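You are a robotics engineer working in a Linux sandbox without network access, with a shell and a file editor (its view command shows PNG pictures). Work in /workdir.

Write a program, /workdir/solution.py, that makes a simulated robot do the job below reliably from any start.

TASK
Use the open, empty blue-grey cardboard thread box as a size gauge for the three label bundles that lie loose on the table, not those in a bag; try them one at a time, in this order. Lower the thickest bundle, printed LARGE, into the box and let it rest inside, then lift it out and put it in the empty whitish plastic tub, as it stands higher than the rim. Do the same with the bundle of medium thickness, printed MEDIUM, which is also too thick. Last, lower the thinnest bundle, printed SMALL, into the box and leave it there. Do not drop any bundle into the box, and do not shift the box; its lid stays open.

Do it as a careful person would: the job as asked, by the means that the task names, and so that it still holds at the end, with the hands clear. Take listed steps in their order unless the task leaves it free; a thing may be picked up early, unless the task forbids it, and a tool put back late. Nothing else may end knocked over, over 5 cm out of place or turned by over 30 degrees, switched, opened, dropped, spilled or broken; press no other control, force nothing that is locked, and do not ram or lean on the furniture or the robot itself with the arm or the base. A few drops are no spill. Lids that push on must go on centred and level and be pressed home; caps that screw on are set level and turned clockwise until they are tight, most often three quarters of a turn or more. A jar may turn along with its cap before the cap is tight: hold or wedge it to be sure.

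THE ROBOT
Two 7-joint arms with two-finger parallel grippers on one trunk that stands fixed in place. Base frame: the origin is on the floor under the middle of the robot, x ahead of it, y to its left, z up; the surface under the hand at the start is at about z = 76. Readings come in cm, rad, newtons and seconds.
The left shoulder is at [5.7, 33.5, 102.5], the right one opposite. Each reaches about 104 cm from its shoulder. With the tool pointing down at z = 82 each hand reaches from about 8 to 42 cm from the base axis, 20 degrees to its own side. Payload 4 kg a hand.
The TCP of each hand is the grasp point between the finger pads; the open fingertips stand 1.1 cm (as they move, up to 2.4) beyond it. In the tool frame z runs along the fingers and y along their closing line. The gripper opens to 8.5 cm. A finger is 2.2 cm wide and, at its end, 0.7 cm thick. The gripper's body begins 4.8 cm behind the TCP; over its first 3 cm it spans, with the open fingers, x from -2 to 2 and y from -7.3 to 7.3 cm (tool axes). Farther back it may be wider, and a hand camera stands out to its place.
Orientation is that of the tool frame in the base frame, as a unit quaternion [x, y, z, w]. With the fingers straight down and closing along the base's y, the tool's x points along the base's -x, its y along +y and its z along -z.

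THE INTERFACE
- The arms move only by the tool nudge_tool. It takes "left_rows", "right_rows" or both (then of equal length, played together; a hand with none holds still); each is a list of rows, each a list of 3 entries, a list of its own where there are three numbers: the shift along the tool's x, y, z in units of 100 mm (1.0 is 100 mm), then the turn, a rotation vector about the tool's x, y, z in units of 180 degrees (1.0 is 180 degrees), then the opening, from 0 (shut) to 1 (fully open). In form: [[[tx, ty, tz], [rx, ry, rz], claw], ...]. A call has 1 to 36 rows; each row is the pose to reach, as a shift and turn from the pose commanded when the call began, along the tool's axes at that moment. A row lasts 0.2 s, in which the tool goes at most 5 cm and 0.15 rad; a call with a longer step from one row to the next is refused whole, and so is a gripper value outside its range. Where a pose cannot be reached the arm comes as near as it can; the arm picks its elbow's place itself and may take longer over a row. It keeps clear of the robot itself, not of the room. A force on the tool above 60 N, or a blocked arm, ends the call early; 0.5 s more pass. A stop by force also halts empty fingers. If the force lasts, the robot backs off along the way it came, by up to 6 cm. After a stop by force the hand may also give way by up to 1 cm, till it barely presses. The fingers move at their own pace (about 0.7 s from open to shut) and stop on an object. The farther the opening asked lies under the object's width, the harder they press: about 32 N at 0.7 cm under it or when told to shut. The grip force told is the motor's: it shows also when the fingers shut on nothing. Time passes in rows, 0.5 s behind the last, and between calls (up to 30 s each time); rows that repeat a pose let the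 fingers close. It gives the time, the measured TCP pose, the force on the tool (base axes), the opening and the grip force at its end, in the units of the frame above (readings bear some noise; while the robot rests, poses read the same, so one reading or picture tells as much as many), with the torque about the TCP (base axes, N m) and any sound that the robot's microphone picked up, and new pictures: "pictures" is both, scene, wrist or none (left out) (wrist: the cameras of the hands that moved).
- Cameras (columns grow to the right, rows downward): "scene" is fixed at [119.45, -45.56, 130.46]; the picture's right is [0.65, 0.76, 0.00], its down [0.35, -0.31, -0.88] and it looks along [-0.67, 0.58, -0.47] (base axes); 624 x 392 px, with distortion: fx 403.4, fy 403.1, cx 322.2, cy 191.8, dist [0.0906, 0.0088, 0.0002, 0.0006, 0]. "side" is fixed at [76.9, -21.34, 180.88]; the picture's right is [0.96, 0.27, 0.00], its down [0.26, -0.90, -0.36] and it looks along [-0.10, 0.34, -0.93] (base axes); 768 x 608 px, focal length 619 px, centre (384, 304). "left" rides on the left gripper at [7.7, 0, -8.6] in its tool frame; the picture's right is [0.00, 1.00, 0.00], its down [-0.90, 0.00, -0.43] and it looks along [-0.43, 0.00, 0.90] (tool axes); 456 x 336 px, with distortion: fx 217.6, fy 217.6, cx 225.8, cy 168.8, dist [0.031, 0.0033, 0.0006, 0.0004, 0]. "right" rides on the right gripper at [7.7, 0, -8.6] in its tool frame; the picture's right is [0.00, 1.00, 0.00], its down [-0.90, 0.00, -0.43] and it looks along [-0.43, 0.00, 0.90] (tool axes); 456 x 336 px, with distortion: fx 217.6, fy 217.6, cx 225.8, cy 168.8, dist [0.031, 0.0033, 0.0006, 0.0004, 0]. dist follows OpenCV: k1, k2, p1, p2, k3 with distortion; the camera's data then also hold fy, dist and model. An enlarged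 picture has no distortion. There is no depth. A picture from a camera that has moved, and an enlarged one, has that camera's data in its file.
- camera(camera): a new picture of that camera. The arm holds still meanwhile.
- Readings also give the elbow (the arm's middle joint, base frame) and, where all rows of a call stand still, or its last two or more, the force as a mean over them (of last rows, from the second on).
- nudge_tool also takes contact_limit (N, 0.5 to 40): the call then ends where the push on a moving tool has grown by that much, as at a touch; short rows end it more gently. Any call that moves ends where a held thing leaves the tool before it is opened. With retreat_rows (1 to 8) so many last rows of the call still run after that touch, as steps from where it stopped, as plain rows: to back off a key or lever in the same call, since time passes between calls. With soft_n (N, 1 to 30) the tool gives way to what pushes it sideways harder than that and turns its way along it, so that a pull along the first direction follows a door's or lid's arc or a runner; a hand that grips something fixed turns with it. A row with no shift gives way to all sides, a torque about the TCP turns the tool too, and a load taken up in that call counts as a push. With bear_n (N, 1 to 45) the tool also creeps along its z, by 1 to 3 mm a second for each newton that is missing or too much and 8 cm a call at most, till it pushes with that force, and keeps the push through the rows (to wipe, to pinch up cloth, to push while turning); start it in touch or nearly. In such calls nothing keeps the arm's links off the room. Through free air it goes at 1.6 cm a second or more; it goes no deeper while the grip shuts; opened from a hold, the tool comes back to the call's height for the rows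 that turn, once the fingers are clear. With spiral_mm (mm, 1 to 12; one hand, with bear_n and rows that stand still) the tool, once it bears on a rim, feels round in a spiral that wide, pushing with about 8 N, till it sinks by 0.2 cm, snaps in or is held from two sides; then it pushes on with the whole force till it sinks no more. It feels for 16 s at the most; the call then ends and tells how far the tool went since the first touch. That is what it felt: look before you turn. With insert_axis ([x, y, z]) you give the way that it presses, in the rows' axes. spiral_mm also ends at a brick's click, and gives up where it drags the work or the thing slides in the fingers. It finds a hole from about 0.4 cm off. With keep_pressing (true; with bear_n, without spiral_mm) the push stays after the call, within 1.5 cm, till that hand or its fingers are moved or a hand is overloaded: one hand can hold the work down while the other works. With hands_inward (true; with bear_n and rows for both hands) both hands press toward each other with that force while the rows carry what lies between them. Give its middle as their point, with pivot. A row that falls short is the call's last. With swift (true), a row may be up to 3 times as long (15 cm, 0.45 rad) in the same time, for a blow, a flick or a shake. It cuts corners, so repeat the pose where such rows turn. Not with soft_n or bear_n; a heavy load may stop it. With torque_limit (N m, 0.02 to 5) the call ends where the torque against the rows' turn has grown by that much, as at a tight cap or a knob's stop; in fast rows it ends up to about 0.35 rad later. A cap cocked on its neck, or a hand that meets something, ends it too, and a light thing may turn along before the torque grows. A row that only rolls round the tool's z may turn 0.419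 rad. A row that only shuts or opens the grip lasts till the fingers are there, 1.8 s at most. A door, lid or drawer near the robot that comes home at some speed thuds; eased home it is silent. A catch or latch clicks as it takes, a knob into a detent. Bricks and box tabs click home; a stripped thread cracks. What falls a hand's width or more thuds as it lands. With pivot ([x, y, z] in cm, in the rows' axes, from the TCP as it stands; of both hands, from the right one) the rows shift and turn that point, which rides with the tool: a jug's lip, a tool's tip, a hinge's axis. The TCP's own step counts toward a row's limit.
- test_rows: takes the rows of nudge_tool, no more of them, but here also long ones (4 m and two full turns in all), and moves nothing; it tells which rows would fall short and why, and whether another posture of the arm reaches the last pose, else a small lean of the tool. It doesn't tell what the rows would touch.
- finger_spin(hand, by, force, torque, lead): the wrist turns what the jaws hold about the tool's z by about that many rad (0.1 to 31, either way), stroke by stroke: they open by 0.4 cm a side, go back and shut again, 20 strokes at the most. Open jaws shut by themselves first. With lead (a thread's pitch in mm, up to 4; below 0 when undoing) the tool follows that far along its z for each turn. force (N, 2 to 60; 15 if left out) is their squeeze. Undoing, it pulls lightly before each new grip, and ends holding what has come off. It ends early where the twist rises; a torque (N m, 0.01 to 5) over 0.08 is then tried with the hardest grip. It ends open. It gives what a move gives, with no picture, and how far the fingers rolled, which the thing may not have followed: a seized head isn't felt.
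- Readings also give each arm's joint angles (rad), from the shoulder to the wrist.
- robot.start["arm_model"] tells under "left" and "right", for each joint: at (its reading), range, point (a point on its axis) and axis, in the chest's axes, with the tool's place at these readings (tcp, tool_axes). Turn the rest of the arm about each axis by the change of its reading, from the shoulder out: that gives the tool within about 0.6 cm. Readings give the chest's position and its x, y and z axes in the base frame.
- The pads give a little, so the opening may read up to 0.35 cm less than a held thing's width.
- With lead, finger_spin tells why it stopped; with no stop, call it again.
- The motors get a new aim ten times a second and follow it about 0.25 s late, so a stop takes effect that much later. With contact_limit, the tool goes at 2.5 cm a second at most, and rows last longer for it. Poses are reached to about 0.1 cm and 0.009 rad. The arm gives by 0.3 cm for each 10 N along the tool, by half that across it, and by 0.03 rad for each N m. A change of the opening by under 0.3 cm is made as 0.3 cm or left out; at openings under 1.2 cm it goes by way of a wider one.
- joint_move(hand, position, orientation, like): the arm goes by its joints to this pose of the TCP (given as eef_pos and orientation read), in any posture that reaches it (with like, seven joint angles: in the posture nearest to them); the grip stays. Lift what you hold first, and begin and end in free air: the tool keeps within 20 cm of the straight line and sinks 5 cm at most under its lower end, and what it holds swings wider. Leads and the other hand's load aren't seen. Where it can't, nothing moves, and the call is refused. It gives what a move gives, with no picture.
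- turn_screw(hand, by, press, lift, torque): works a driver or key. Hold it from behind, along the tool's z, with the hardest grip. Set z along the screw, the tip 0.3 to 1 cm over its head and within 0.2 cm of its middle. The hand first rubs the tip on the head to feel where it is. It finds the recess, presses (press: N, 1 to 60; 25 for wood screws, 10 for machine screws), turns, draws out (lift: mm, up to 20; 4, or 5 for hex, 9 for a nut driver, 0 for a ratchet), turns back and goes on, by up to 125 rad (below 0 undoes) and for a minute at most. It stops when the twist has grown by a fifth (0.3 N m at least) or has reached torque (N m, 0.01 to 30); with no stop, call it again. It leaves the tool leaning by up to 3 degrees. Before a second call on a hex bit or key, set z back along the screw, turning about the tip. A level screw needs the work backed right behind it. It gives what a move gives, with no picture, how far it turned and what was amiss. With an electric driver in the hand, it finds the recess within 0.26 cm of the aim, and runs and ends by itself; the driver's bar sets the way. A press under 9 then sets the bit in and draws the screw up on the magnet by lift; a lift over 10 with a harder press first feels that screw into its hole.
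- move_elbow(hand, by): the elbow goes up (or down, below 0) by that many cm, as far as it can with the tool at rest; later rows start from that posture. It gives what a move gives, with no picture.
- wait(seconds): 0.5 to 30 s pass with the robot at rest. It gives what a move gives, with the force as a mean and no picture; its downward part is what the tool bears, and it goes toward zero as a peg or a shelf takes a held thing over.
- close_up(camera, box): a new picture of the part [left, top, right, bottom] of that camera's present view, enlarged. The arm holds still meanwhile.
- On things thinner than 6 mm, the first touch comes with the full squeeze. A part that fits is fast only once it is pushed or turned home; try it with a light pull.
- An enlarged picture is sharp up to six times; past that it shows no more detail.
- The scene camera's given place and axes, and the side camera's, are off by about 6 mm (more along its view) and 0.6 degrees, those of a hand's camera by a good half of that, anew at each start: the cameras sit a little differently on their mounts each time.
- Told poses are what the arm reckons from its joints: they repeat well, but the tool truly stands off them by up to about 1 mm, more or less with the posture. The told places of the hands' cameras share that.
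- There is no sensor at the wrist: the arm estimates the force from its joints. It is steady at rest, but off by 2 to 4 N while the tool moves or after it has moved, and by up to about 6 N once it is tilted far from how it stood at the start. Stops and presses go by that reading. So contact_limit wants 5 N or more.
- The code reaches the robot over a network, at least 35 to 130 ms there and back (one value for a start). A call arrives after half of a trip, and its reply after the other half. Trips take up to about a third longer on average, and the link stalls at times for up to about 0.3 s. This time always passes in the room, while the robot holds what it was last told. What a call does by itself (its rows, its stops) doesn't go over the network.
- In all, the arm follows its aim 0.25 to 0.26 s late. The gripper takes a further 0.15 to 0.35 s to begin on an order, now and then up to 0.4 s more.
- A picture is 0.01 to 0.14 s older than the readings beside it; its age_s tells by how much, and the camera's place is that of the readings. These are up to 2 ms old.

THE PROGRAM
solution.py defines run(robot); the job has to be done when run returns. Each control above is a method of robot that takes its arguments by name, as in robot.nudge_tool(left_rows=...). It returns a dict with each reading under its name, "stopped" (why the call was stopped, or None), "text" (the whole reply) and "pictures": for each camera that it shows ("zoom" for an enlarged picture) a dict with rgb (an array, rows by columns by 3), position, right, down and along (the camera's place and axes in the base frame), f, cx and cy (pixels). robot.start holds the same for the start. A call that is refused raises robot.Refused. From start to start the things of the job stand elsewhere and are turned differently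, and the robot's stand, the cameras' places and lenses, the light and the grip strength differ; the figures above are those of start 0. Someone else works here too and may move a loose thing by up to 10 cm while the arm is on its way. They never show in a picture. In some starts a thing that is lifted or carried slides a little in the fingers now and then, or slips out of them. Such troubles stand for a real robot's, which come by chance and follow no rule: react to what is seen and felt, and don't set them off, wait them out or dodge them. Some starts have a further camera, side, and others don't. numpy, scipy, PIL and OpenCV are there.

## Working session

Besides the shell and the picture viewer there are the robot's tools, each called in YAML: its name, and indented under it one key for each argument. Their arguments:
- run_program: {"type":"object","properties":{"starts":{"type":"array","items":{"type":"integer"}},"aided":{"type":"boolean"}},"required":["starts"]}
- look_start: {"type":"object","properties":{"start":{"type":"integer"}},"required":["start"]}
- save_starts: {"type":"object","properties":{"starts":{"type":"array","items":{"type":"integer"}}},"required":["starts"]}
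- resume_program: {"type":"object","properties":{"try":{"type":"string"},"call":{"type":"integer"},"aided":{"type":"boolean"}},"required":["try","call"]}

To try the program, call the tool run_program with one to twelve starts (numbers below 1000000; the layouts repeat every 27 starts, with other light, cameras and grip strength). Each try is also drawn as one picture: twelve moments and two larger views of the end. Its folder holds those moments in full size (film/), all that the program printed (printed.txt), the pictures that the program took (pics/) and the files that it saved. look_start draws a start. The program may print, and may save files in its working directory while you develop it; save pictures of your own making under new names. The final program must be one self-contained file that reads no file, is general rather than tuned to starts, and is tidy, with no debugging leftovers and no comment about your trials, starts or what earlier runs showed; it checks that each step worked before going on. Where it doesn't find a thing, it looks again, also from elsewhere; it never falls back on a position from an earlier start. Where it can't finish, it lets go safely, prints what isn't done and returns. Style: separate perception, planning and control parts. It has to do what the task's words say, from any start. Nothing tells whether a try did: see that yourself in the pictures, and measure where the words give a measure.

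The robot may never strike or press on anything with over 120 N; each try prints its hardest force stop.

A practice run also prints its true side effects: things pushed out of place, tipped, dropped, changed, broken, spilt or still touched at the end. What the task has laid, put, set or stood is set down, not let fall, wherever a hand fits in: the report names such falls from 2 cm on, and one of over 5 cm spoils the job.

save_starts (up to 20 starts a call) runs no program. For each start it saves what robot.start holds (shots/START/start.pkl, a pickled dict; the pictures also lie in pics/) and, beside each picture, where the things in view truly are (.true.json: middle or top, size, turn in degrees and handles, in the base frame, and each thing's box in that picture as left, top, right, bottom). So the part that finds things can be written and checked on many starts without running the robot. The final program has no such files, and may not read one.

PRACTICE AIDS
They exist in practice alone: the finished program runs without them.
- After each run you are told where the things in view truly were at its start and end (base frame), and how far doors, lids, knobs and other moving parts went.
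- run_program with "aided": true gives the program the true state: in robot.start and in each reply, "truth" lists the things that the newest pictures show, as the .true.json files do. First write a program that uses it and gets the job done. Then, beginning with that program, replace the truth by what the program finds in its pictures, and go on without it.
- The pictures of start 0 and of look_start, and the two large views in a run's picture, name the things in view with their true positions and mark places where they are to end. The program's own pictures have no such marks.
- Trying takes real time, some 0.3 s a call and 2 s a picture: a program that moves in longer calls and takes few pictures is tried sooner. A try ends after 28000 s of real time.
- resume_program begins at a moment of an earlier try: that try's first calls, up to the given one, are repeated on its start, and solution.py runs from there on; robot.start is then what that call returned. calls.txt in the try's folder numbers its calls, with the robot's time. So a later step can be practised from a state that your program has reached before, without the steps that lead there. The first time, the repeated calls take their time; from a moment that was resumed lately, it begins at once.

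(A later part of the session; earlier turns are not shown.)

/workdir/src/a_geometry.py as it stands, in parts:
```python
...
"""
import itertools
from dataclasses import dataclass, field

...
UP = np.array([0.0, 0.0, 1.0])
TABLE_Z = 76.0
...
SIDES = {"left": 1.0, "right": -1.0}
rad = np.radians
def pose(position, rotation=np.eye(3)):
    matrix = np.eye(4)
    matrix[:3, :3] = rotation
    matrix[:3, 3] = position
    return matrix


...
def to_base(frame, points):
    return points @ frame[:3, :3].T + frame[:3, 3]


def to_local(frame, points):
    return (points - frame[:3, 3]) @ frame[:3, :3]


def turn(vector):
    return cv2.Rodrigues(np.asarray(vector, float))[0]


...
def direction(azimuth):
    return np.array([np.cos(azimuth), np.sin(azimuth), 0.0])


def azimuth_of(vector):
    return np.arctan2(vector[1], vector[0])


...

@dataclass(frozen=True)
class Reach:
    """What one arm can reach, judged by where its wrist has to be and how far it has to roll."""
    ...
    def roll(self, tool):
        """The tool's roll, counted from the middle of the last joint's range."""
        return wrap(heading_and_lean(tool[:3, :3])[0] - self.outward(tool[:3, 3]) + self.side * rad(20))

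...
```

View /workdir/v/a.png

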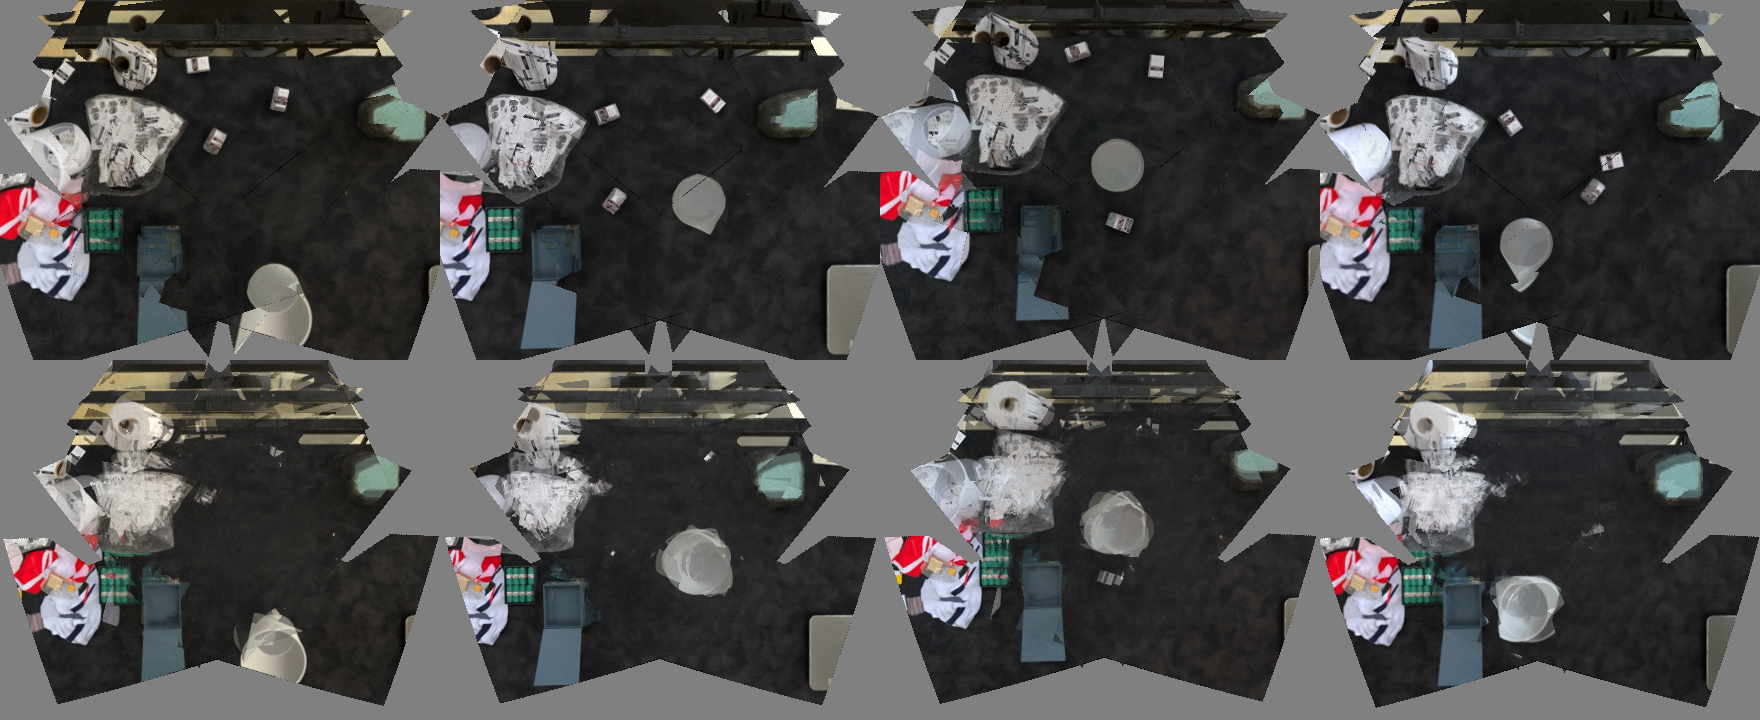

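View /workdir/v/b.png

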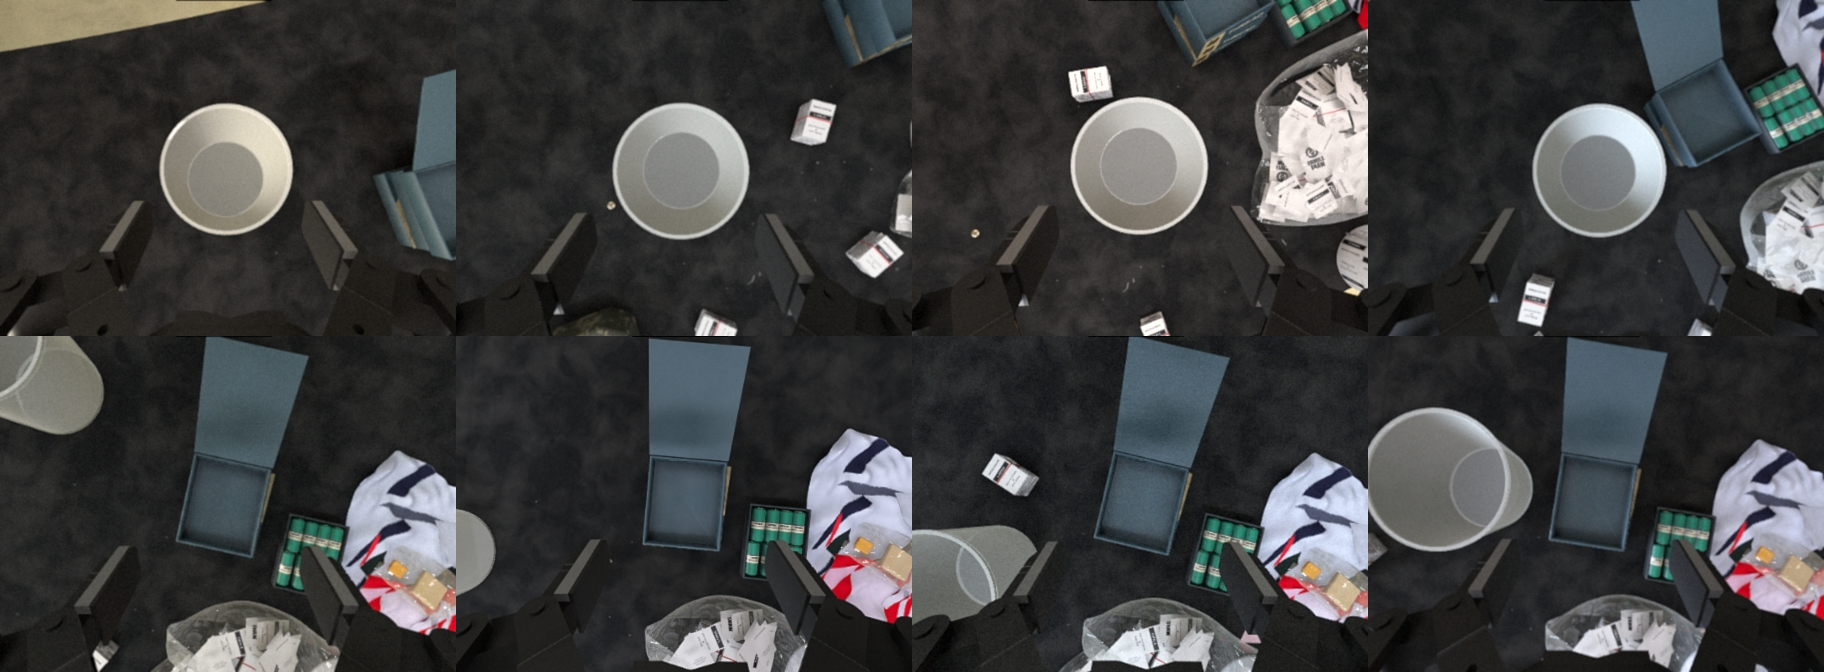

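```bash
cd /workdir; python3 - <<'E'
s=open('src/a_geometry.py').read()
s=s[:s.index('@dataclass(frozen=True)\nclass Reach')]
s+='''def outline(corners, step):
    """Points along a closed polygon, and the unit direction of the edge at each."""
    points, tangents = [], []
    for a, b in zip(corners, np.roll(corners, -1, axis=0)):
        length = np.linalg.norm(b - a)
        count = int(np.ceil(length / step))
        points.append(a + np.outer(np.arange(count) / count, b - a))
        tangents.append(np.tile((b - a) / length, (count, 1)))
    return np.vstack(points), np.vstack(tangents)


def block_corners(half):
    return np.array(list(itertools.product((-1, 1), repeat=3))) * half


def block_distance(points, half):
    """Signed distance from points to a block that is centred on the origin."""
    excess = np.abs(points) - half
    return np.linalg.norm(np.maximum(excess, 0), axis=-1) + np.minimum(excess.max(axis=-1), 0)


def fingertip(gap):
    """How far the fingertips stand beyond the TCP: the fingers swing on links."""
    return np.sqrt(5.715 ** 2 - (gap / 2 - 0.5) ** 2) - 3.25


def hand_parts(gap):
    """The hand as convex prisms: each is a range of the tool's x and a polygon in its y and z."""
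    face, tip = gap / 2, fingertip(gap)
    knuckle = (np.interp(gap, (0, 3.5, 8.5), (5.7, 6.15, 6.4)), np.interp(gap, (0, 3.5, 8.5), (-6.3, -7.3, -8.9)))
    joint = (face + 2.55, tip - 5.0)
    finger = [
        ((-1.1, 1.1), [(face, tip), (face + 0.7, tip), (face + 1.3, tip - 0.7), (face + 1.3, tip - 4), (face, tip - 4)]),
        ((-1.35, 1.35), [(face + 0.2, tip - 4), (face + 1.3, tip - 3.8), (joint[0] + 0.5, joint[1] + 0.45),
                         (knuckle[0] + 0.62, knuckle[1] + 0.15), (knuckle[0] + 0.3, knuckle[1] - 0.6), (3.5, -9.3)]),
        ((-1.9, 1.9), [(face + 0.2, tip - 4.6), (face + 1.3, tip - 4.8), (2.0, -8.5), (0.5, -8.0)]),
    ]
    parts = [(span, np.array(polygon) * [side, 1]) for span, polygon in finger for side in (-1, 1)]
    palm = ((-2.0, 2.0), np.array([(-2, -5), (2, -5), (4.3, -8.6), (3.8, -10.5), (-3.8, -10.5), (-4.3, -8.6)]))
    blocks = [((-3.8, 3.8), 2.8, (-10.4, -20)), ((-2.8, 2.8), 3.8, (-10.4, -20)), ((-5.7, -3.2), 1.7, (-8.4, -12.4)),
              ((6.4, 9.9), 1.4, (-8.5, -12)), ((3.8, 6.4), 0.7, (-10.2, -13)), ((3.8, 7.8), 4.6, (-13.8, -17))]
    return parts + [palm] + [(span, np.array([(-y, z[0]), (y, z[0]), (y, z[1]), (-y, z[1])])) for span, y, z in blocks]


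@functools.lru_cache(maxsize=None)
def hand_points(gap):
    """Points on the hand's surface, in the tool frame, dense where it may meet a thin rim."""
    points = []
    for (low, high), polygon in hand_parts(gap):
        rim = outline(polygon, 0.45 if polygon[:, 1].max() > -8 else 1.0)[0]
        for x in np.linspace(low, high, 2 + int((high - low) / 3)):
            points.append(np.column_stack([np.full(len(rim), x), rim]))
    return np.vstack(points)


@dataclass
class Bundle:
    """A bundle of labels. Its frame is at its middle: x along it, y across it, z through the pile."""
    THICKNESS = {"LARGE": 3.2, "MEDIUM": 2.4, "SMALL": 1.6}
    name: str
    frame: np.ndarray

    @classmethod
    def size_of(cls, name):
        return np.array([5.6, 3.5, cls.THICKNESS[name]])

    @property
    def half(self):
        return self.size_of(self.name) / 2

    @property
    def centre(self):
        return self.frame[:3, 3]

    @property
    def half_height(self):
        return np.abs(self.frame[2, :3]) @ self.half

    @property
    def top(self):
        return self.centre[2] + self.half_height

    @property
    def lies_flat(self):
        return abs(self.frame[2, 2]) > 0.9

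    def distance(self, points):
        return block_distance(to_local(self.frame, points), self.half)


@dataclass
class Box:
    """The open box. Its frame is at the middle of the rim, with x toward the hinge of the lid."""
    HALF_LENGTH, HALF_WIDTH, WALL, DEPTH, HEIGHT = 5.5, 4.75, 0.4, 2.0, 2.4
    LID_LENGTH, LID_SLOPE = 11.2, rad(30)
    frame: np.ndarray

    @property
    def centre(self):
        return self.frame[:3, 3]

    @property
    def floor(self):
        return self.centre[2] - self.DEPTH

    @property
    def lid(self):
        slope = turn([0, -self.LID_SLOPE, 0])
        return self.frame @ pose([self.HALF_LENGTH, 0, 0] + slope[:, 0] * self.LID_LENGTH / 2, slope)

    def distance(self, points):
        """Signed distance to the box, to the stack under it and to its lid."""
        local = to_local(self.frame, points)
        outside = block_distance(local + 10 * UP, [self.HALF_LENGTH + 0.3, self.HALF_WIDTH + 0.5, 10])
        hollow = block_distance(local - (10 - self.DEPTH) * UP,
                                [self.HALF_LENGTH - self.WALL, self.HALF_WIDTH - self.WALL, 10])
        lid = block_distance(to_local(self.lid, points), [self.LID_LENGTH / 2, self.HALF_WIDTH + 0.1, 0.2])
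        return np.minimum(np.maximum(outside, -hollow), lid)

    def holds(self, bundle):
        corners = to_local(self.frame, to_base(bundle.frame, block_corners(bundle.half)))
        within = np.abs(corners[:, :2]).max(axis=0) < [self.HALF_LENGTH, self.HALF_WIDTH]
        return within.all() and abs(corners[:, 2].min() + self.DEPTH) < 0.5


@dataclass
class Tub:
    """The round tub, placed by the middle of its rim."""
    RADIUS, LIP, TAPER, HEIGHT, DEPTH = 7.1, 0.45, 0.05, 11.8, 11.4
    centre: np.ndarray

    @property
    def floor(self):
        return self.centre[2] - self.DEPTH

    def distance(self, points):
        """Distance to the tub's wall."""
        local = points - self.centre
        middle = self.RADIUS - self.LIP / 2 + self.TAPER * np.minimum(local[..., 2], 0)
        across = np.hypot(local[..., 0], local[..., 1]) - middle
        return np.hypot(np.maximum(np.abs(across) - self.LIP / 2, 0), np.maximum(local[..., 2], 0))

    def surrounds(self, point):
        return np.linalg.norm((point - self.centre)[:2]) < self.RADIUS and point[2] < self.centre[2]
'''
s=s.replace('import itertools\n','import functools\nimport itertools\n')
open('src/a_geometry.py','w').write(s)
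E
cat > src/b_perception.py <<'E'


# ======================================================================================
# Perception: the things lie on dark cloth and are measured in the hand cameras' pictures
# ======================================================================================

WORK_AREA = np.array([[26.0, -45.0], [104.0, 48.0]])


def grid(low, high, step, z):
    """A level grid of points; its rows run along the base's x and its columns along y."""
    x, y = np.meshgrid(np.arange(low[0], high[0], step), np.arange(low[1], high[1], step), indexing="ij")
    return np.stack([x, y, np.full_like(x, z)], axis=-1)


def grid_round(centre, half, step, z):
    return grid(centre[:2] - half, centre[:2] + half + step / 2, step, z)


class View:
    """A hand camera's picture, scaled so that the cloth is a neutral grey of about 1."""

    def __init__(self, picture, tool, gap, mount):
        u, _, vt = np.linalg.svd(np.array([picture["right"], picture["down"], picture["along"]]).T)
        self.told = pose(picture["position"], u @ vt)
        self.frame = self.told @ mount
        self.focal = np.array([picture["f"], picture.get("fy", picture["f"])])
        self.middle = np.array([picture["cx"], picture["cy"]]) - 0.5
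        self.lens = np.array(picture.get("dist", np.zeros(5)), float)
        rgb = picture["rgb"].astype(np.float32)
        self.clear = self._not_behind_hand(tool, gap, rgb.shape[:2])
        grey = rgb.mean(axis=2)
        low, high = np.percentile(grey[self.clear], [15, 50])
        cloth = rgb[self.clear & (grey >= low) & (grey <= high)].mean(axis=0)
        self.rgb = rgb / np.maximum(cloth, 1)
        self.grey = self.rgb.mean(axis=2)

    def _not_behind_hand(self, tool, gap, shape):
        hidden = np.zeros(shape, np.uint8)
        for span, polygon in hand_parts(gap)[:7]:
            corners = np.array([(x, y, z) for x in span for y, z in polygon])
            pixels = np.clip(self.project(to_base(tool, corners)), -2000, 2000).astype(np.int32)
            cv2.fillConvexPoly(hidden, cv2.convexHull(pixels), 1)
        hidden[:2] = 1
        return cv2.dilate(hidden, np.ones((13, 13), np.uint8)) == 0

    @functools.cached_property
    def pale(self):
        """1 on what is much lighter than the cloth, 0 on the cloth."""
        return np.clip(self.rgb.min(axis=2) - 1.4, 0, 1)

    @functools.cached_property
    def blue(self):
        """1 on the box's blue-grey, 0 on the cloth and on white or green things."""
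        red, green, blue = cv2.split(cv2.GaussianBlur(self.rgb, (0, 0), 0.8))
        tint = np.minimum(blue - red, 6 * (blue - green) + 0.3) / (blue + red + 0.5)
        return np.clip((tint - 0.04) / 0.1, 0, 1)

    def project(self, points):
        local = to_local(self.frame, points)
        depth = np.maximum(local[..., 2], 0.5)
        x, y = local[..., 0] / depth, local[..., 1] / depth
        k1, k2, p1, p2, k3 = self.lens
        r2 = x * x + y * y
        radial = 1 + r2 * (k1 + r2 * (k2 + r2 * k3))
        bent = np.stack([x * radial + 2 * p1 * x * y + p2 * (r2 + 2 * x * x),
                         y * radial + p1 * (r2 + 2 * y * y) + 2 * p2 * x * y], axis=-1)
        return bent * self.focal + self.middle

    def sample(self, image, points):
        """The image's values at a 2-D array of points; NaN where a point isn't in view."""
        pixels = np.clip(self.project(points), -5, 5000).astype(np.float32)
        seen = np.where(self.clear, image, np.nan).astype(np.float32)
        return cv2.remap(seen, pixels[..., 0], pixels[..., 1], cv2.INTER_LINEAR, borderValue=np.nan)

    def slant(self, points):
        """The angle from the vertical under which points are seen."""
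        ray = self.frame[:3, 3] - points
        return np.arctan2(np.hypot(ray[..., 0], ray[..., 1]), ray[..., 2])


def least(maps):
    """Cell by cell, the lowest value that any of the maps knows."""
    return np.fmin.reduce(list(maps))


def match_cloth(first, second, reach):
    """Pairs of cells at which two maps of the cloth's mottling agree; NaN is where it is covered."""
    half = 12
    usable = ndimage.minimum_filter(np.isfinite(first + second), 2 * half + 1, mode="constant")
    first, second = np.nan_to_num(first), np.nan_to_num(second)
    pairs = []
    span = half + reach
    for row, col in itertools.product(*(range(span, size - span, 12) for size in usable.shape)):
        if not usable[row, col]:
            continue
        fit = cv2.matchTemplate(second[row - span:row + span + 1, col - span:col + span + 1],
                                first[row - half:row + half + 1, col - half:col + half + 1], cv2.TM_CCOEFF_NORMED)
        i, j = np.unravel_index(fit.argmax(), fit.shape)
        if fit[i, j] > 0.6 and 0 < min(i, j) and max(i, j) < 2 * reach:
            peak = [i + parabola_peak(fit[i - 1:i + 2, j]), j + parabola_peak(fit[i, j - 1:j + 2])]
            pairs.append([row, col, row + peak[0] - reach, col + peak[1] - reach])
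    return np.reshape(pairs, (-1, 2, 2))


def parabola_peak(values):
    return (values[2] - values[0]) / max(2 * (2 * values[1] - values[0] - values[2]), 1e-9)


def calibrate_mount(views):
    """How a camera truly sits on its mount: the correction under which its views of the cloth agree."""
    step = 0.2
    table = grid(*WORK_AREA, step, TABLE_Z)
    error = np.zeros(6)

    def mount(guess):
        return pose(guess[:3], turn(guess[3:]))

    def on_table(view, guess, rays):
        frame = view.told @ mount(guess)
        rays = rays @ frame[:3, :3].T
        return frame[:2, 3] + rays[:, :2] * ((TABLE_Z - frame[2, 3]) / rays[:, 2:])

    def mismatch(guess, matches):
        apart = [(on_table(a, guess, p) - on_table(b, guess, q)).ravel() / 0.1 for a, p, b, q in matches]
        return np.concatenate(apart + [guess[:3] / 0.4, guess[3:] / 0.006])

    for reach in (9, 3):
        maps = []
        for view in views:
            grey = view.sample(view.grey, table)
            bare = (grey < 2.2) & (view.slant(table) < rad(52))
            level = np.log(np.nan_to_num(grey, nan=1.0) + 0.2)
            mottle = cv2.GaussianBlur(level, (0, 0), 1.2) - cv2.GaussianBlur(level, (0, 0), 5)
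            maps.append(np.where(bare, mottle, np.nan).astype(np.float32))
        matches = []
        for (a, map_a), (b, map_b) in itertools.combinations(zip(views, maps), 2):
            cells = match_cloth(map_a, map_b, reach)
            points = table[0, 0] + np.pad(cells, ((0, 0), (0, 0), (0, 1))) * step
            matches.append((a, to_local(a.frame, points[:, 0]), b, to_local(b.frame, points[:, 1])))
        error = least_squares(mismatch, error, loss="cauchy", args=(matches,)).x
        for view in views:
            view.frame = view.told @ mount(error)
    return mount(error)


def shape_contrast(image, inward, band):
    """For every cell, how much lighter a shape centred there is than a band round it.

    `inward` gives each kernel cell's depth inside the shape's outline, negative outside of it.
    """
    inner = np.clip(0.5 + inward / 0.15, 0, 1) * (inward < band[0])
    outer = np.clip(0.5 - inward / 0.15, 0, 1) * (inward > -band[1])
    kernel = inner / inner.sum() - outer / outer.sum()
    return cv2.filter2D(np.nan_to_num(image), -1, kernel.astype(np.float32), borderType=cv2.BORDER_REPLICATE)


def rectangle_contrast(image, step, half, yaw, band):
    cells = grid_round(np.zeros(2), step * np.ceil((np.hypot(*half) + band[1]) / step), step, 0) @ turn(UP * yaw)
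    return shape_contrast(image, -(np.abs(cells[..., :2]) - half).max(axis=-1), band)


def peaks(score, least_score, spacing):
    """The cells of a map's local maxima, best first."""
    cells = np.argwhere((score == ndimage.maximum_filter(score, spacing)) & (score > least_score))
    return [tuple(cell) for cell in sorted(cells, key=lambda cell: -score[tuple(cell)])]


def agreement(views, centre, z):
    """How alike the views show a level patch at height z: near 1 where a printed face lies there."""
    patch = grid_round(centre, 3.0, 0.15, z)
    inside = np.linalg.norm((patch - centre)[..., :2], axis=-1) < 3.0
    details = []
    for view in views:
        grey = view.sample(view.grey, patch)
        known = np.isfinite(grey)
        if known[inside].mean() > 0.85:
            grey = np.where(known, grey, np.nanmean(grey))
            detail = (cv2.GaussianBlur(grey, (0, 0), 0.8) - cv2.GaussianBlur(grey, (0, 0), 4))[inside]
            detail -= detail.mean()
            details.append(detail / max(np.linalg.norm(detail), 1e-6))
    if len(details) < 2:
        return 0.0
    return float((np.array(details) @ np.array(details).T)[np.triu_indices(len(details), 1)].mean())


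@dataclass
class Face:
    """The top face of a pale block, as found in several views."""
    centre: np.ndarray
    picture: np.ndarray
    points: np.ndarray
    STEP = 0.1

    def fit(self, name, upright_axis):
        """The bundle that would show this face with that axis of its own upright, and how well it fits."""
        first, second = (upright_axis + 1) % 3, (upright_axis + 2) % 3
        half = Bundle.size_of(name) / 2
        near = np.linalg.norm((self.points - self.centre)[..., :2], axis=-1) < 1.8

        def best_at(yaw):
            score = rectangle_contrast(self.picture, self.STEP, half[[first, second]], yaw, (0.4, 0.4))
            cell = np.unravel_index(np.where(near, score, -1).argmax(), score.shape)
            return score[cell], yaw, cell

        rough = max(map(best_at, rad(np.arange(0, 180, 6))))[1]
        score, yaw, cell = max(map(best_at, rough + rad(np.arange(-5, 5.5))))
        axes = np.zeros((3, 3))
        axes[:, [first, second, upright_axis]] = turn(UP * yaw)
        return float(score), Bundle(name, pose(self.points[cell] - UP * half[upright_axis], axes))


def find_faces(views, low, high, support):
    """The top faces of the pale, bundle-sized blocks that stand on a surface at height `support`."""
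    step = 0.25
    points = grid(low, high, step, support + 1.2)
    footprint = least(view.sample(view.pale, points + UP * rise) for view in views for rise in (-0.6, 0.3))
    footprint = ndimage.grey_closing(np.nan_to_num(footprint), 7)
    score = np.max([rectangle_contrast(footprint, step, np.array(half), yaw, (9, 1.2))
                    for half in ((2.8, 1.75), (2.8, 0.9), (1.75, 1.1)) for yaw in rad(np.arange(0, 180, 15))], axis=0)
    faces = []
    for cell in peaks(score, 0.4, 13)[:12]:
        centre = points[cell]
        steep = [view for view in views if view.slant(centre) < rad(48)]
        likeness, z = max((agreement(steep, centre, z), z) for z in support + np.arange(-0.4, 6.4, 0.1))
        if likeness > 0.45 and z > support + 1.0:
            patch = grid_round(centre, 5.5, Face.STEP, z)
            maps = [view.sample(view.grey, patch) for view in steep]
            middle = slice(35, -35)
            maps = [m / np.nanpercentile(m[middle, middle], 75) for m in maps if np.isfinite(m[middle, middle]).any()]
            faces.append(Face(np.append(centre[:2], z), np.minimum(least(maps), 1), patch))
    return faces


def identify(face, support):
    """The bundle whose size, in some way of lying, agrees best with a face and its height; or None."""
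    found = []
    for name, axis in itertools.product(Bundle.THICKNESS, range(3)):
        off = abs(face.centre[2] - support - Bundle.size_of(name)[axis])
        if off < 0.45:
            score, bundle = face.fit(name, axis)
            found.append((score - 0.3 * off + (0.04 if axis == 2 else 0), bundle))
    score, bundle = max(found, key=lambda entry: entry[0], default=(0, None))
    return bundle if score > 0.3 else None


def find_bundles(views, low, high, support=TABLE_Z):
    bundles = [identify(face, support) for face in find_faces(views, low, high, support)]
    return [bundle for bundle in bundles if bundle]


def fit_outline(views, channel, model, guess):
    """Move a model's outline onto the edges where `channel` drops outward.

    `model` turns parameters into points on the outline and outward directions. The result is the
    fitted parameters and the share of the outline in view that lies on such an edge.
    """
    for reach in (1.6, 0.8, 0.4):
        offsets = np.linspace(-reach, reach, 33)
        points, outward = model(guess)
        edges = []
        for view in views:
            profile = view.sample(channel(view), points[:, None] + offsets[:, None] * outward[:, None])
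            drop = -ndimage.gaussian_filter1d(profile, 0.12 / (offsets[1] - offsets[0]), axis=1, order=1)
            drop = drop / (offsets[1] - offsets[0]) * (1 - 0.3 * (offsets / reach) ** 2)
            seen = np.flatnonzero(np.isfinite(drop).all(axis=1))
            best = drop[seen].argmax(axis=1)
            strong = drop[seen, best] > 0.5
            index = seen[strong]
            edge = view.project(points[index] + offsets[best[strong], None] * outward[index])
            along = view.project(points[index] + 0.1 * np.cross(UP, outward[index])) - view.project(points[index])
            normal = along[:, ::-1] * [1, -1] / np.linalg.norm(along, axis=1, keepdims=True)
            edges.append((view, index, edge, normal, len(seen)))

        def misfit(parameters):
            moved = model(parameters)[0]
            pixels = [((view.project(moved[index]) - edge) * normal).sum(axis=1) for view, index, edge, normal, _ in edges]
            return np.concatenate(pixels + [0.1 * (parameters - guess)])

        solution = least_squares(misfit, guess, loss="cauchy", f_scale=0.7)
        guess = solution.x
    on_edge = np.sum(np.abs(solution.fun[:-len(guess)]) < 1.2)
    return guess, on_edge / max(sum(edge[-1] for edge in edges), 30)


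def fit_tub(views, tub):
    ring = np.array([direction(angle) for angle in np.linspace(0, 2 * np.pi, 48, endpoint=False)])
    steep = [view for view in views if view.slant(tub.centre) < rad(50)]
    centre, share = fit_outline(steep, lambda view: view.grey, lambda c: (c + Tub.RADIUS * ring, ring), tub.centre)
    stands_on_table = abs(centre[2] - TABLE_Z - Tub.HEIGHT) < 1.0
    return Tub(centre) if share > 0.5 and stands_on_table else None


def find_tub(views, low, high, must_be_empty):
    """The tub shows as a pale disc both at its foot and at its rim; when empty, it is plain inside."""
    step = 0.4
    points = grid(low, high, step, TABLE_Z + Tub.HEIGHT)
    footprint = least(view.sample(view.pale, points - UP * drop) for view in views for drop in (0.3, Tub.DEPTH))
    footprint = ndimage.grey_closing(np.nan_to_num(footprint), 5)
    radius = np.linalg.norm(grid_round(np.zeros(2), 9.2, step, 0), axis=-1)
    score = shape_contrast(footprint, Tub.RADIUS - 0.6 - radius, (9, 2.5))
    for cell in peaks(score, 0.25, 21)[:6]:
        tub = fit_tub(views, Tub(points[cell]))
        if tub and not (must_be_empty and print_in_tub(views, tub) > 0.5):
            return tub
    return None


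def print_in_tub(views, tub):
    """The area, in cm^2, of dark print that the steepest view shows through the tub's mouth."""
    step = 0.1
    points = grid_round(tub.centre, Tub.RADIUS, step, tub.centre[2])
    mouth = np.linalg.norm(points - tub.centre, axis=-1) < Tub.RADIUS - 1.2
    for view in sorted(views, key=lambda view: view.slant(tub.centre)):
        grey = view.sample(view.grey, points)
        if np.isfinite(grey[mouth]).mean() > 0.9:
            grey = np.where(np.isfinite(grey), grey, np.nanmedian(grey[mouth]))
            return float(np.sum(mouth & (grey < 0.65 * ndimage.grey_closing(grey, 15))) * step ** 2)
    return 0.0


def box_at(parameters):
    return Box(pose(parameters[:3], turn(UP * parameters[3])))


def box_outline(parameters):
    """The outline of the rim and the lid, without the hinge between them."""
    box = box_at(parameters)
    points, outward = [], []
    for frame, half_length, hinge in ((box.frame, Box.HALF_LENGTH, 1), (box.lid, Box.LID_LENGTH / 2, -1)):
        corners = np.array([(1, -1, 0), (1, 1, 0), (-1, 1, 0), (-1, -1, 0)]) * [half_length, Box.HALF_WIDTH, 0]
        rim, along = outline(corners, 0.8)
        normal = np.cross(along, UP)
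        keep = normal[:, 0] * hinge < 0.5
        points.append(to_base(frame, rim[keep] + 0.4 * along[keep]))
        outward.append(normal[keep] @ frame[:3, :3].T)
    return np.vstack(points), np.vstack(outward)


def fit_box(views, box):
    """The box fitted from a rough guess, and the share of its outline that was found."""
    steep = [view for view in views if view.slant(box.centre) < rad(40)]
    guess = np.append(box.centre, azimuth_of(box.frame[:3, 0]))
    parameters, share = fit_outline(steep, lambda view: view.blue, box_outline, guess)
    return box_at(parameters), share


def find_box(views, low, high):
    """Box and lid show as a long blue patch; which end is the lid, and how high it stands, is tried out."""
    step, half = 0.5, np.array([Box.HALF_LENGTH + 4.8, Box.HALF_WIDTH])
    fits = []
    for stack in range(1, 5):
        points = grid(low, high, step, TABLE_Z + stack * (Box.HEIGHT + 0.15))
        maps = np.array([np.where(view.slant(points) < rad(40), view.sample(view.blue, points), np.nan) for view in views])
        blue = np.nansum(maps, axis=0) / np.maximum(np.isfinite(maps).sum(axis=0), 1)
        yaws = rad(np.arange(0, 180, 6))
        score = np.array([rectangle_contrast(blue.astype(np.float32), step, half, yaw, (9, 2)) for yaw in yaws])
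        best, *cell = np.unravel_index(score.argmax(), score.shape)
        for yaw in (yaws[best], yaws[best] + np.pi):
            centre = points[tuple(cell)] - (half[0] - Box.HALF_LENGTH) * direction(yaw)
            fits.append(fit_box(views, box_at(np.append(centre, yaw))))
    box, share = max(fits, key=lambda fit: fit[1])
    return box if share > 0.35 else None
E
cat > test_perc.py <<'E'
import sys,pickle,time,glob
exec(open('src/a_geometry.py').read()+open('src/b_perception.py').read())
np.set_printoptions(precision=2,suppress=True)
def load(path):
    log=pickle.load(open(path,'rb')); T={}
    for l in log:
        for t in l.get('truth',[]): T.setdefault(t['name'],t)
    V=[]
    for h in SIDES:
        vs=[View(l['pic'],l['tool'],l.get('gap',8.5),np.eye(4)) for l in log if l['hand']==h and l['tag']=='survey']
        m=calibrate_mount(vs); V+=vs
        for l in log:
            if l['hand']==h: l['view']=View(l['pic'],l['tool'],l.get('gap',8.5),m)
    return log,T,V
if __name__=='__main__':
  for path in sys.argv[1:]:
    t0=time.time(); log,T,V=load(path); t1=time.time()
    out=path.split('/')[1]+' '
    for b in find_bundles(V,*WORK_AREA):
        t=[t for n,t in T.items() if b.name in n and n.startswith('bundle')][0]
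        out+='%s%s %s %.0f|'%(b.name[0],'' if b.lies_flat else '!',b.centre-t['centre'],(np.degrees(azimuth_of(b.frame[:3,1]))-t['yaw']+90)%180-90)
    t2=time.time()
    tub=find_tub(V,*WORK_AREA,True); out+=' tub %s'%(tub and tub.centre-T['spare tub']['centre']-5.9*UP)
    t3=time.time()
    box=find_box(V,*WORK_AREA); out+=' box %s %s %.2f'%(box and box.centre-T['top thread box']['centre']-1.2*UP,box and np.round(np.degrees(azimuth_of(box.frame[:3,0])),1),box and fit_box(V,box)[1] or 0)
    print(out,'t %.1f %.1f %.1f %.1f'%(t1-t0,t2-t1,t3-t2,time.time()-t3))
E
python3 test_perc.py runs/007_*/log.pkl
```

```text
007_start12 L [-0.1   0.05  0.  ] 1|S [0.  0.1 0. ] -1|M [-0.05  0.15 -0.2 ] 1| tub [-0.2   0.24  0.1 ] box [10.6   0.49  4.51] -175.5 0.55 t 0.8 1.6 0.2 0.8
007_start17 S [-0.05  0.05 -0.1 ] -1|M [-0.1  -0.05  0.  ] 0|L [-0.05 -0.05 -0.1 ] 2| tub [-0.24 -0.07  0.64] box [0.8  0.63 2.71] 0.7 0.66 t 0.9 1.6 0.2 0.7
007_start3 M [-0.05  0.05 -0.1 ] 0|L [-0.05  0.05  0.  ] 2|S [ 0.   -0.05  0.  ] 0| tub None box [-0.61 -0.16  0.71] 2.4 0.57 t 0.8 1.7 0.2 1.0
007_start5 L [-0.  0.  0.] 1|S [-0.1   0.05 -0.1 ] 0|M [-0.05  0.05 -0.1 ] 0| tub [-0.12  0.05  0.4 ] box [-0.17  0.58  1.92] 1.1 0.86 t 0.8 1.6 0.1 0.8
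```

```bash
cd /workdir
cat > /tmp/t3.py <<'E'
exec(open('test_perc.py').read().split("if __name__")[0])
rows=[]
for n in (12,17,3):
    log,T,V=load(f'runs/007_start{n}/log.pkl')
    b=np.append(np.array(T['top thread box']['centre'])+1.2*UP,rad(1))
    vs=[l['view'] for l in log if l['tag']=='box']+sorted(V,key=lambda v:v.slant(b[:3]))[:2]
    row=[]
    for v in vs:
        P=grid(b[:2]-[9,9],b[:2]+[24,9],0.1,b[2])
        rgb=np.dstack([np.nan_to_num(v.sample(v.rgb[...,k],P)) for k in (2,1,0)])*60
        bl=np.dstack([np.nan_to_num(v.sample(v.blue,P))*200]*3)
        pts=box_outline(b)[0]; o=v.frame[:3,3]; q=o+(pts-o)*((b[2]-o[2])/(pts[:,2]-o[2]))[:,None]
        for im in (rgb,bl):
            im=np.clip(im,0,255).astype(np.uint8)
            for p in (q-P[0,0])/0.1: cv2.circle(im,(int(p[1]),int(p[0])),1,(0,0,255),-1)
            row.append(im[:330,:180])
    rows.append(np.hstack(row))
    bx,sh=fit_box(vs[:1],box_at(b)); print(n,bx.centre-b[:3],sh, [round(np.degrees(v.slant(b[:3]))) for v in vs])
    tv=[l['view'] for l in log if l['tag']=='tub']; tc=np.array(T['spare tub']['centre'])+5.9*UP
    ring=np.array([direction(a) for a in np.linspace(0,2*np.pi,48,endpoint=False)])
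    p,s=fit_outline(tv+[v for v in V if v.slant(tc)<rad(50)],lambda v:v.grey,lambda c:(c[:3]+c[3]*ring,ring),np.append(tc,7.1)); print('   tub',p[:3]-tc,p[3],s,fit_tub(tv,Tub(tc)).centre-tc)
    print('   radial',np.nanmean(tv[0].sample(tv[0].grey,tc+np.arange(3.6,7.5,0.1)[:,None,None]*ring[None]),axis=1),tv[0].frame[2,3])
cv2.imwrite('v/a.png',np.vstack(rows))
E
python3 /tmp/t3.py
```

```text
12 [0.03 0.1  0.91] 0.8484848484848485 [1, 10, 25]
   tub [0.   0.07 0.04] 7.3403986429447565 0.9449838187702265 [ 0.06 -0.    0.74]
   radial [3.54 3.53 3.52 3.57 3.78 4.04 4.05 3.94 3.87 3.86 3.86 3.86 3.85 3.85
 3.85 3.84 3.84 3.84 3.84 3.84 3.84 3.84 3.84 3.84 3.83 3.82 3.83 3.83
 3.82 3.82 3.81 3.87 4.22 4.87 5.34 5.41 5.04 3.76 2.  ] 111.11783879963303
17 [0.2  0.14 1.22] 0.8636363636363636 [0, 19, 30]
   tub [-0.09 -0.04  0.4 ] 7.255255868883672 0.9041916167664671 [-0.07 -0.06  0.81]
   radial [3.67 3.75 3.95 4.23 4.49 4.67 4.82 4.94 5.   4.97 4.9  4.86 4.86 4.85
 4.85 4.84 4.84 4.84 4.84 4.84 4.84 4.84 4.83 4.82 4.83 4.83 4.83 4.82
 4.81 4.81 4.84 4.95 5.26 5.64 5.86 5.75 5.28 4.21 2.72] 111.82962706006832
3 [ 0.09 -0.12  0.79] 0.7575757575757576 [1, 17, 34]Traceback (most recent call last):
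  File "/tmp/t3.py", line 21, in <module>
    p,s=fit_outline(tv+[v for v in V if v.slant(tc)<rad(50)],lambda v:v.grey,lambda c:(c[:3]+c[3]*ring,ring),np.append(tc,7.1)); print('   tub',p[:3]-tc,p[3],s,fit_tub(tv,Tub(tc)).centre-tc)
                                                                                                                                                                ^^^^^^^^^^^^^^^^^^^^^^^^^^
AttributeError: 'NoneType' object has no attribute 'centre'
```

View /workdir/v/a.png

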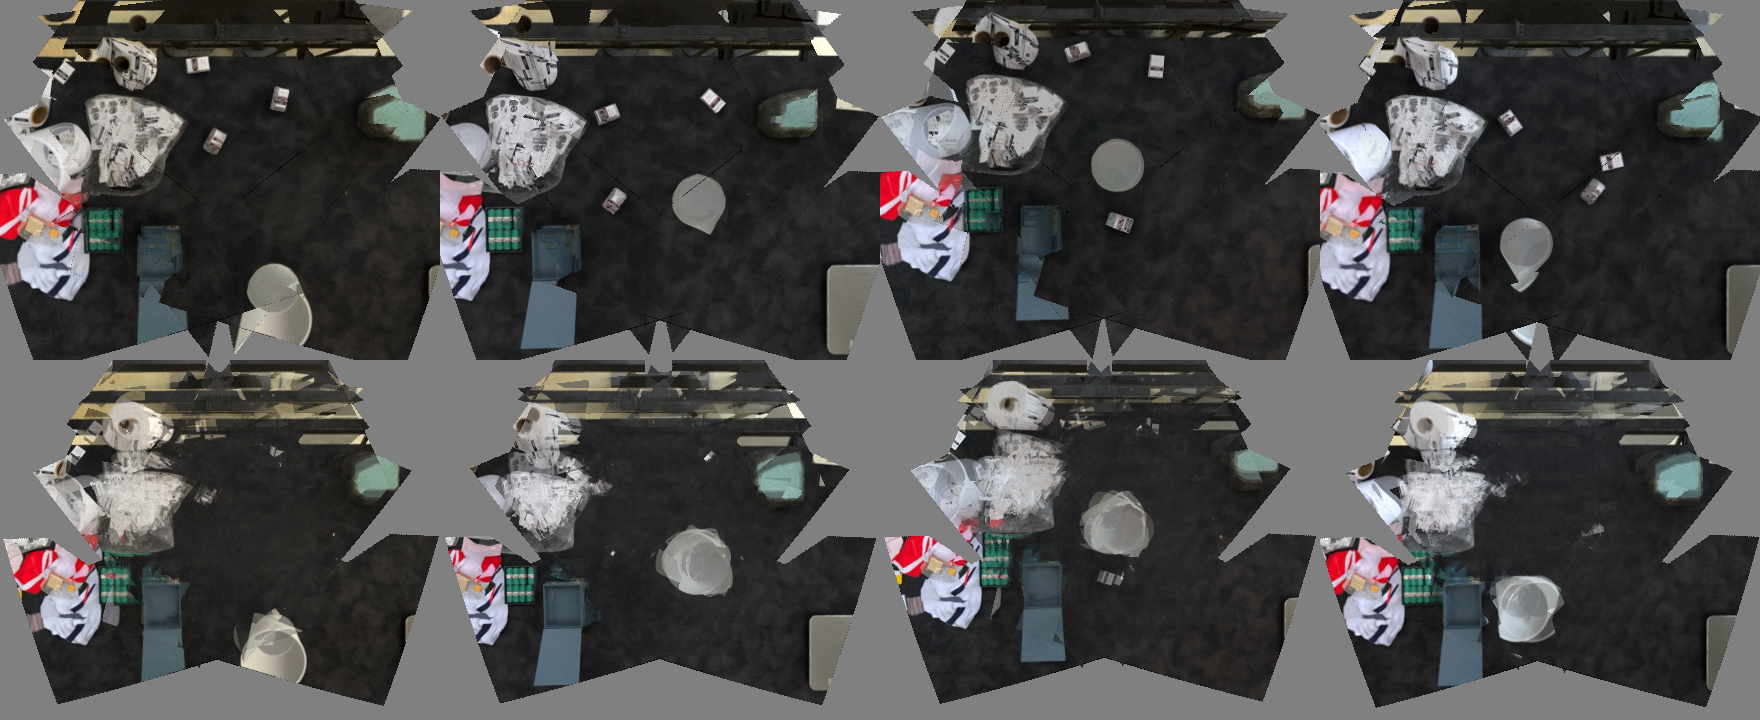

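```bash
cd /workdir; python3 - <<'E'
s=open('src/a_geometry.py').read()
s=s.replace("RADIUS, LIP, TAPER, HEIGHT, DEPTH = 7.1, 0.45, 0.05, 11.8, 11.4","RADIUS, LIP, TAPER, HEIGHT, DEPTH = 7.35, 0.52, 0.057, 11.8, 11.4")
open('src/a_geometry.py','w').write(s)
s=open('src/b_perception.py').read()
a=s.index('        """1 on the box\'s blue-grey'); b=s.index('    def project')
s=s[:a]+'''        """About 1 on the box's blue-grey, 0 on the cloth and on white or green things."""
        red, green, blue = cv2.split(cv2.GaussianBlur(self.rgb, (0, 0), 0.7))
        tint = np.minimum(blue - red, 5 * (blue - green) + 0.3) - 0.5 * np.maximum(red - 2.5, 0)
        return np.clip(tint, 0, 1.5)

'''+s[b:]
open('src/b_perception.py','w').write(s)
E
sed -i '/radial/d' /tmp/t3.py; python3 /tmp/t3.py
```

```text
12 [-0.01  0.11  0.4 ] 0.8695652173913043 [1, 10, 25]
   tub [0.   0.07 0.04] 7.3403986429447565 0.9449838187702265 [ 0.05 -0.   -0.07]
17 [0.15 0.18 0.64] 0.8955223880597015 [0, 19, 30]
   tub [-0.09 -0.04  0.4 ] 7.255255868883672 0.9041916167664671 [-0.06 -0.09  0.  ]
3 [0.02 0.04 0.45] 0.8823529411764706 [1, 17, 34]
   tub [0.12 0.02 0.13] 7.384146876186236 0.9390243902439024 [0.09 0.01 0.22]
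```

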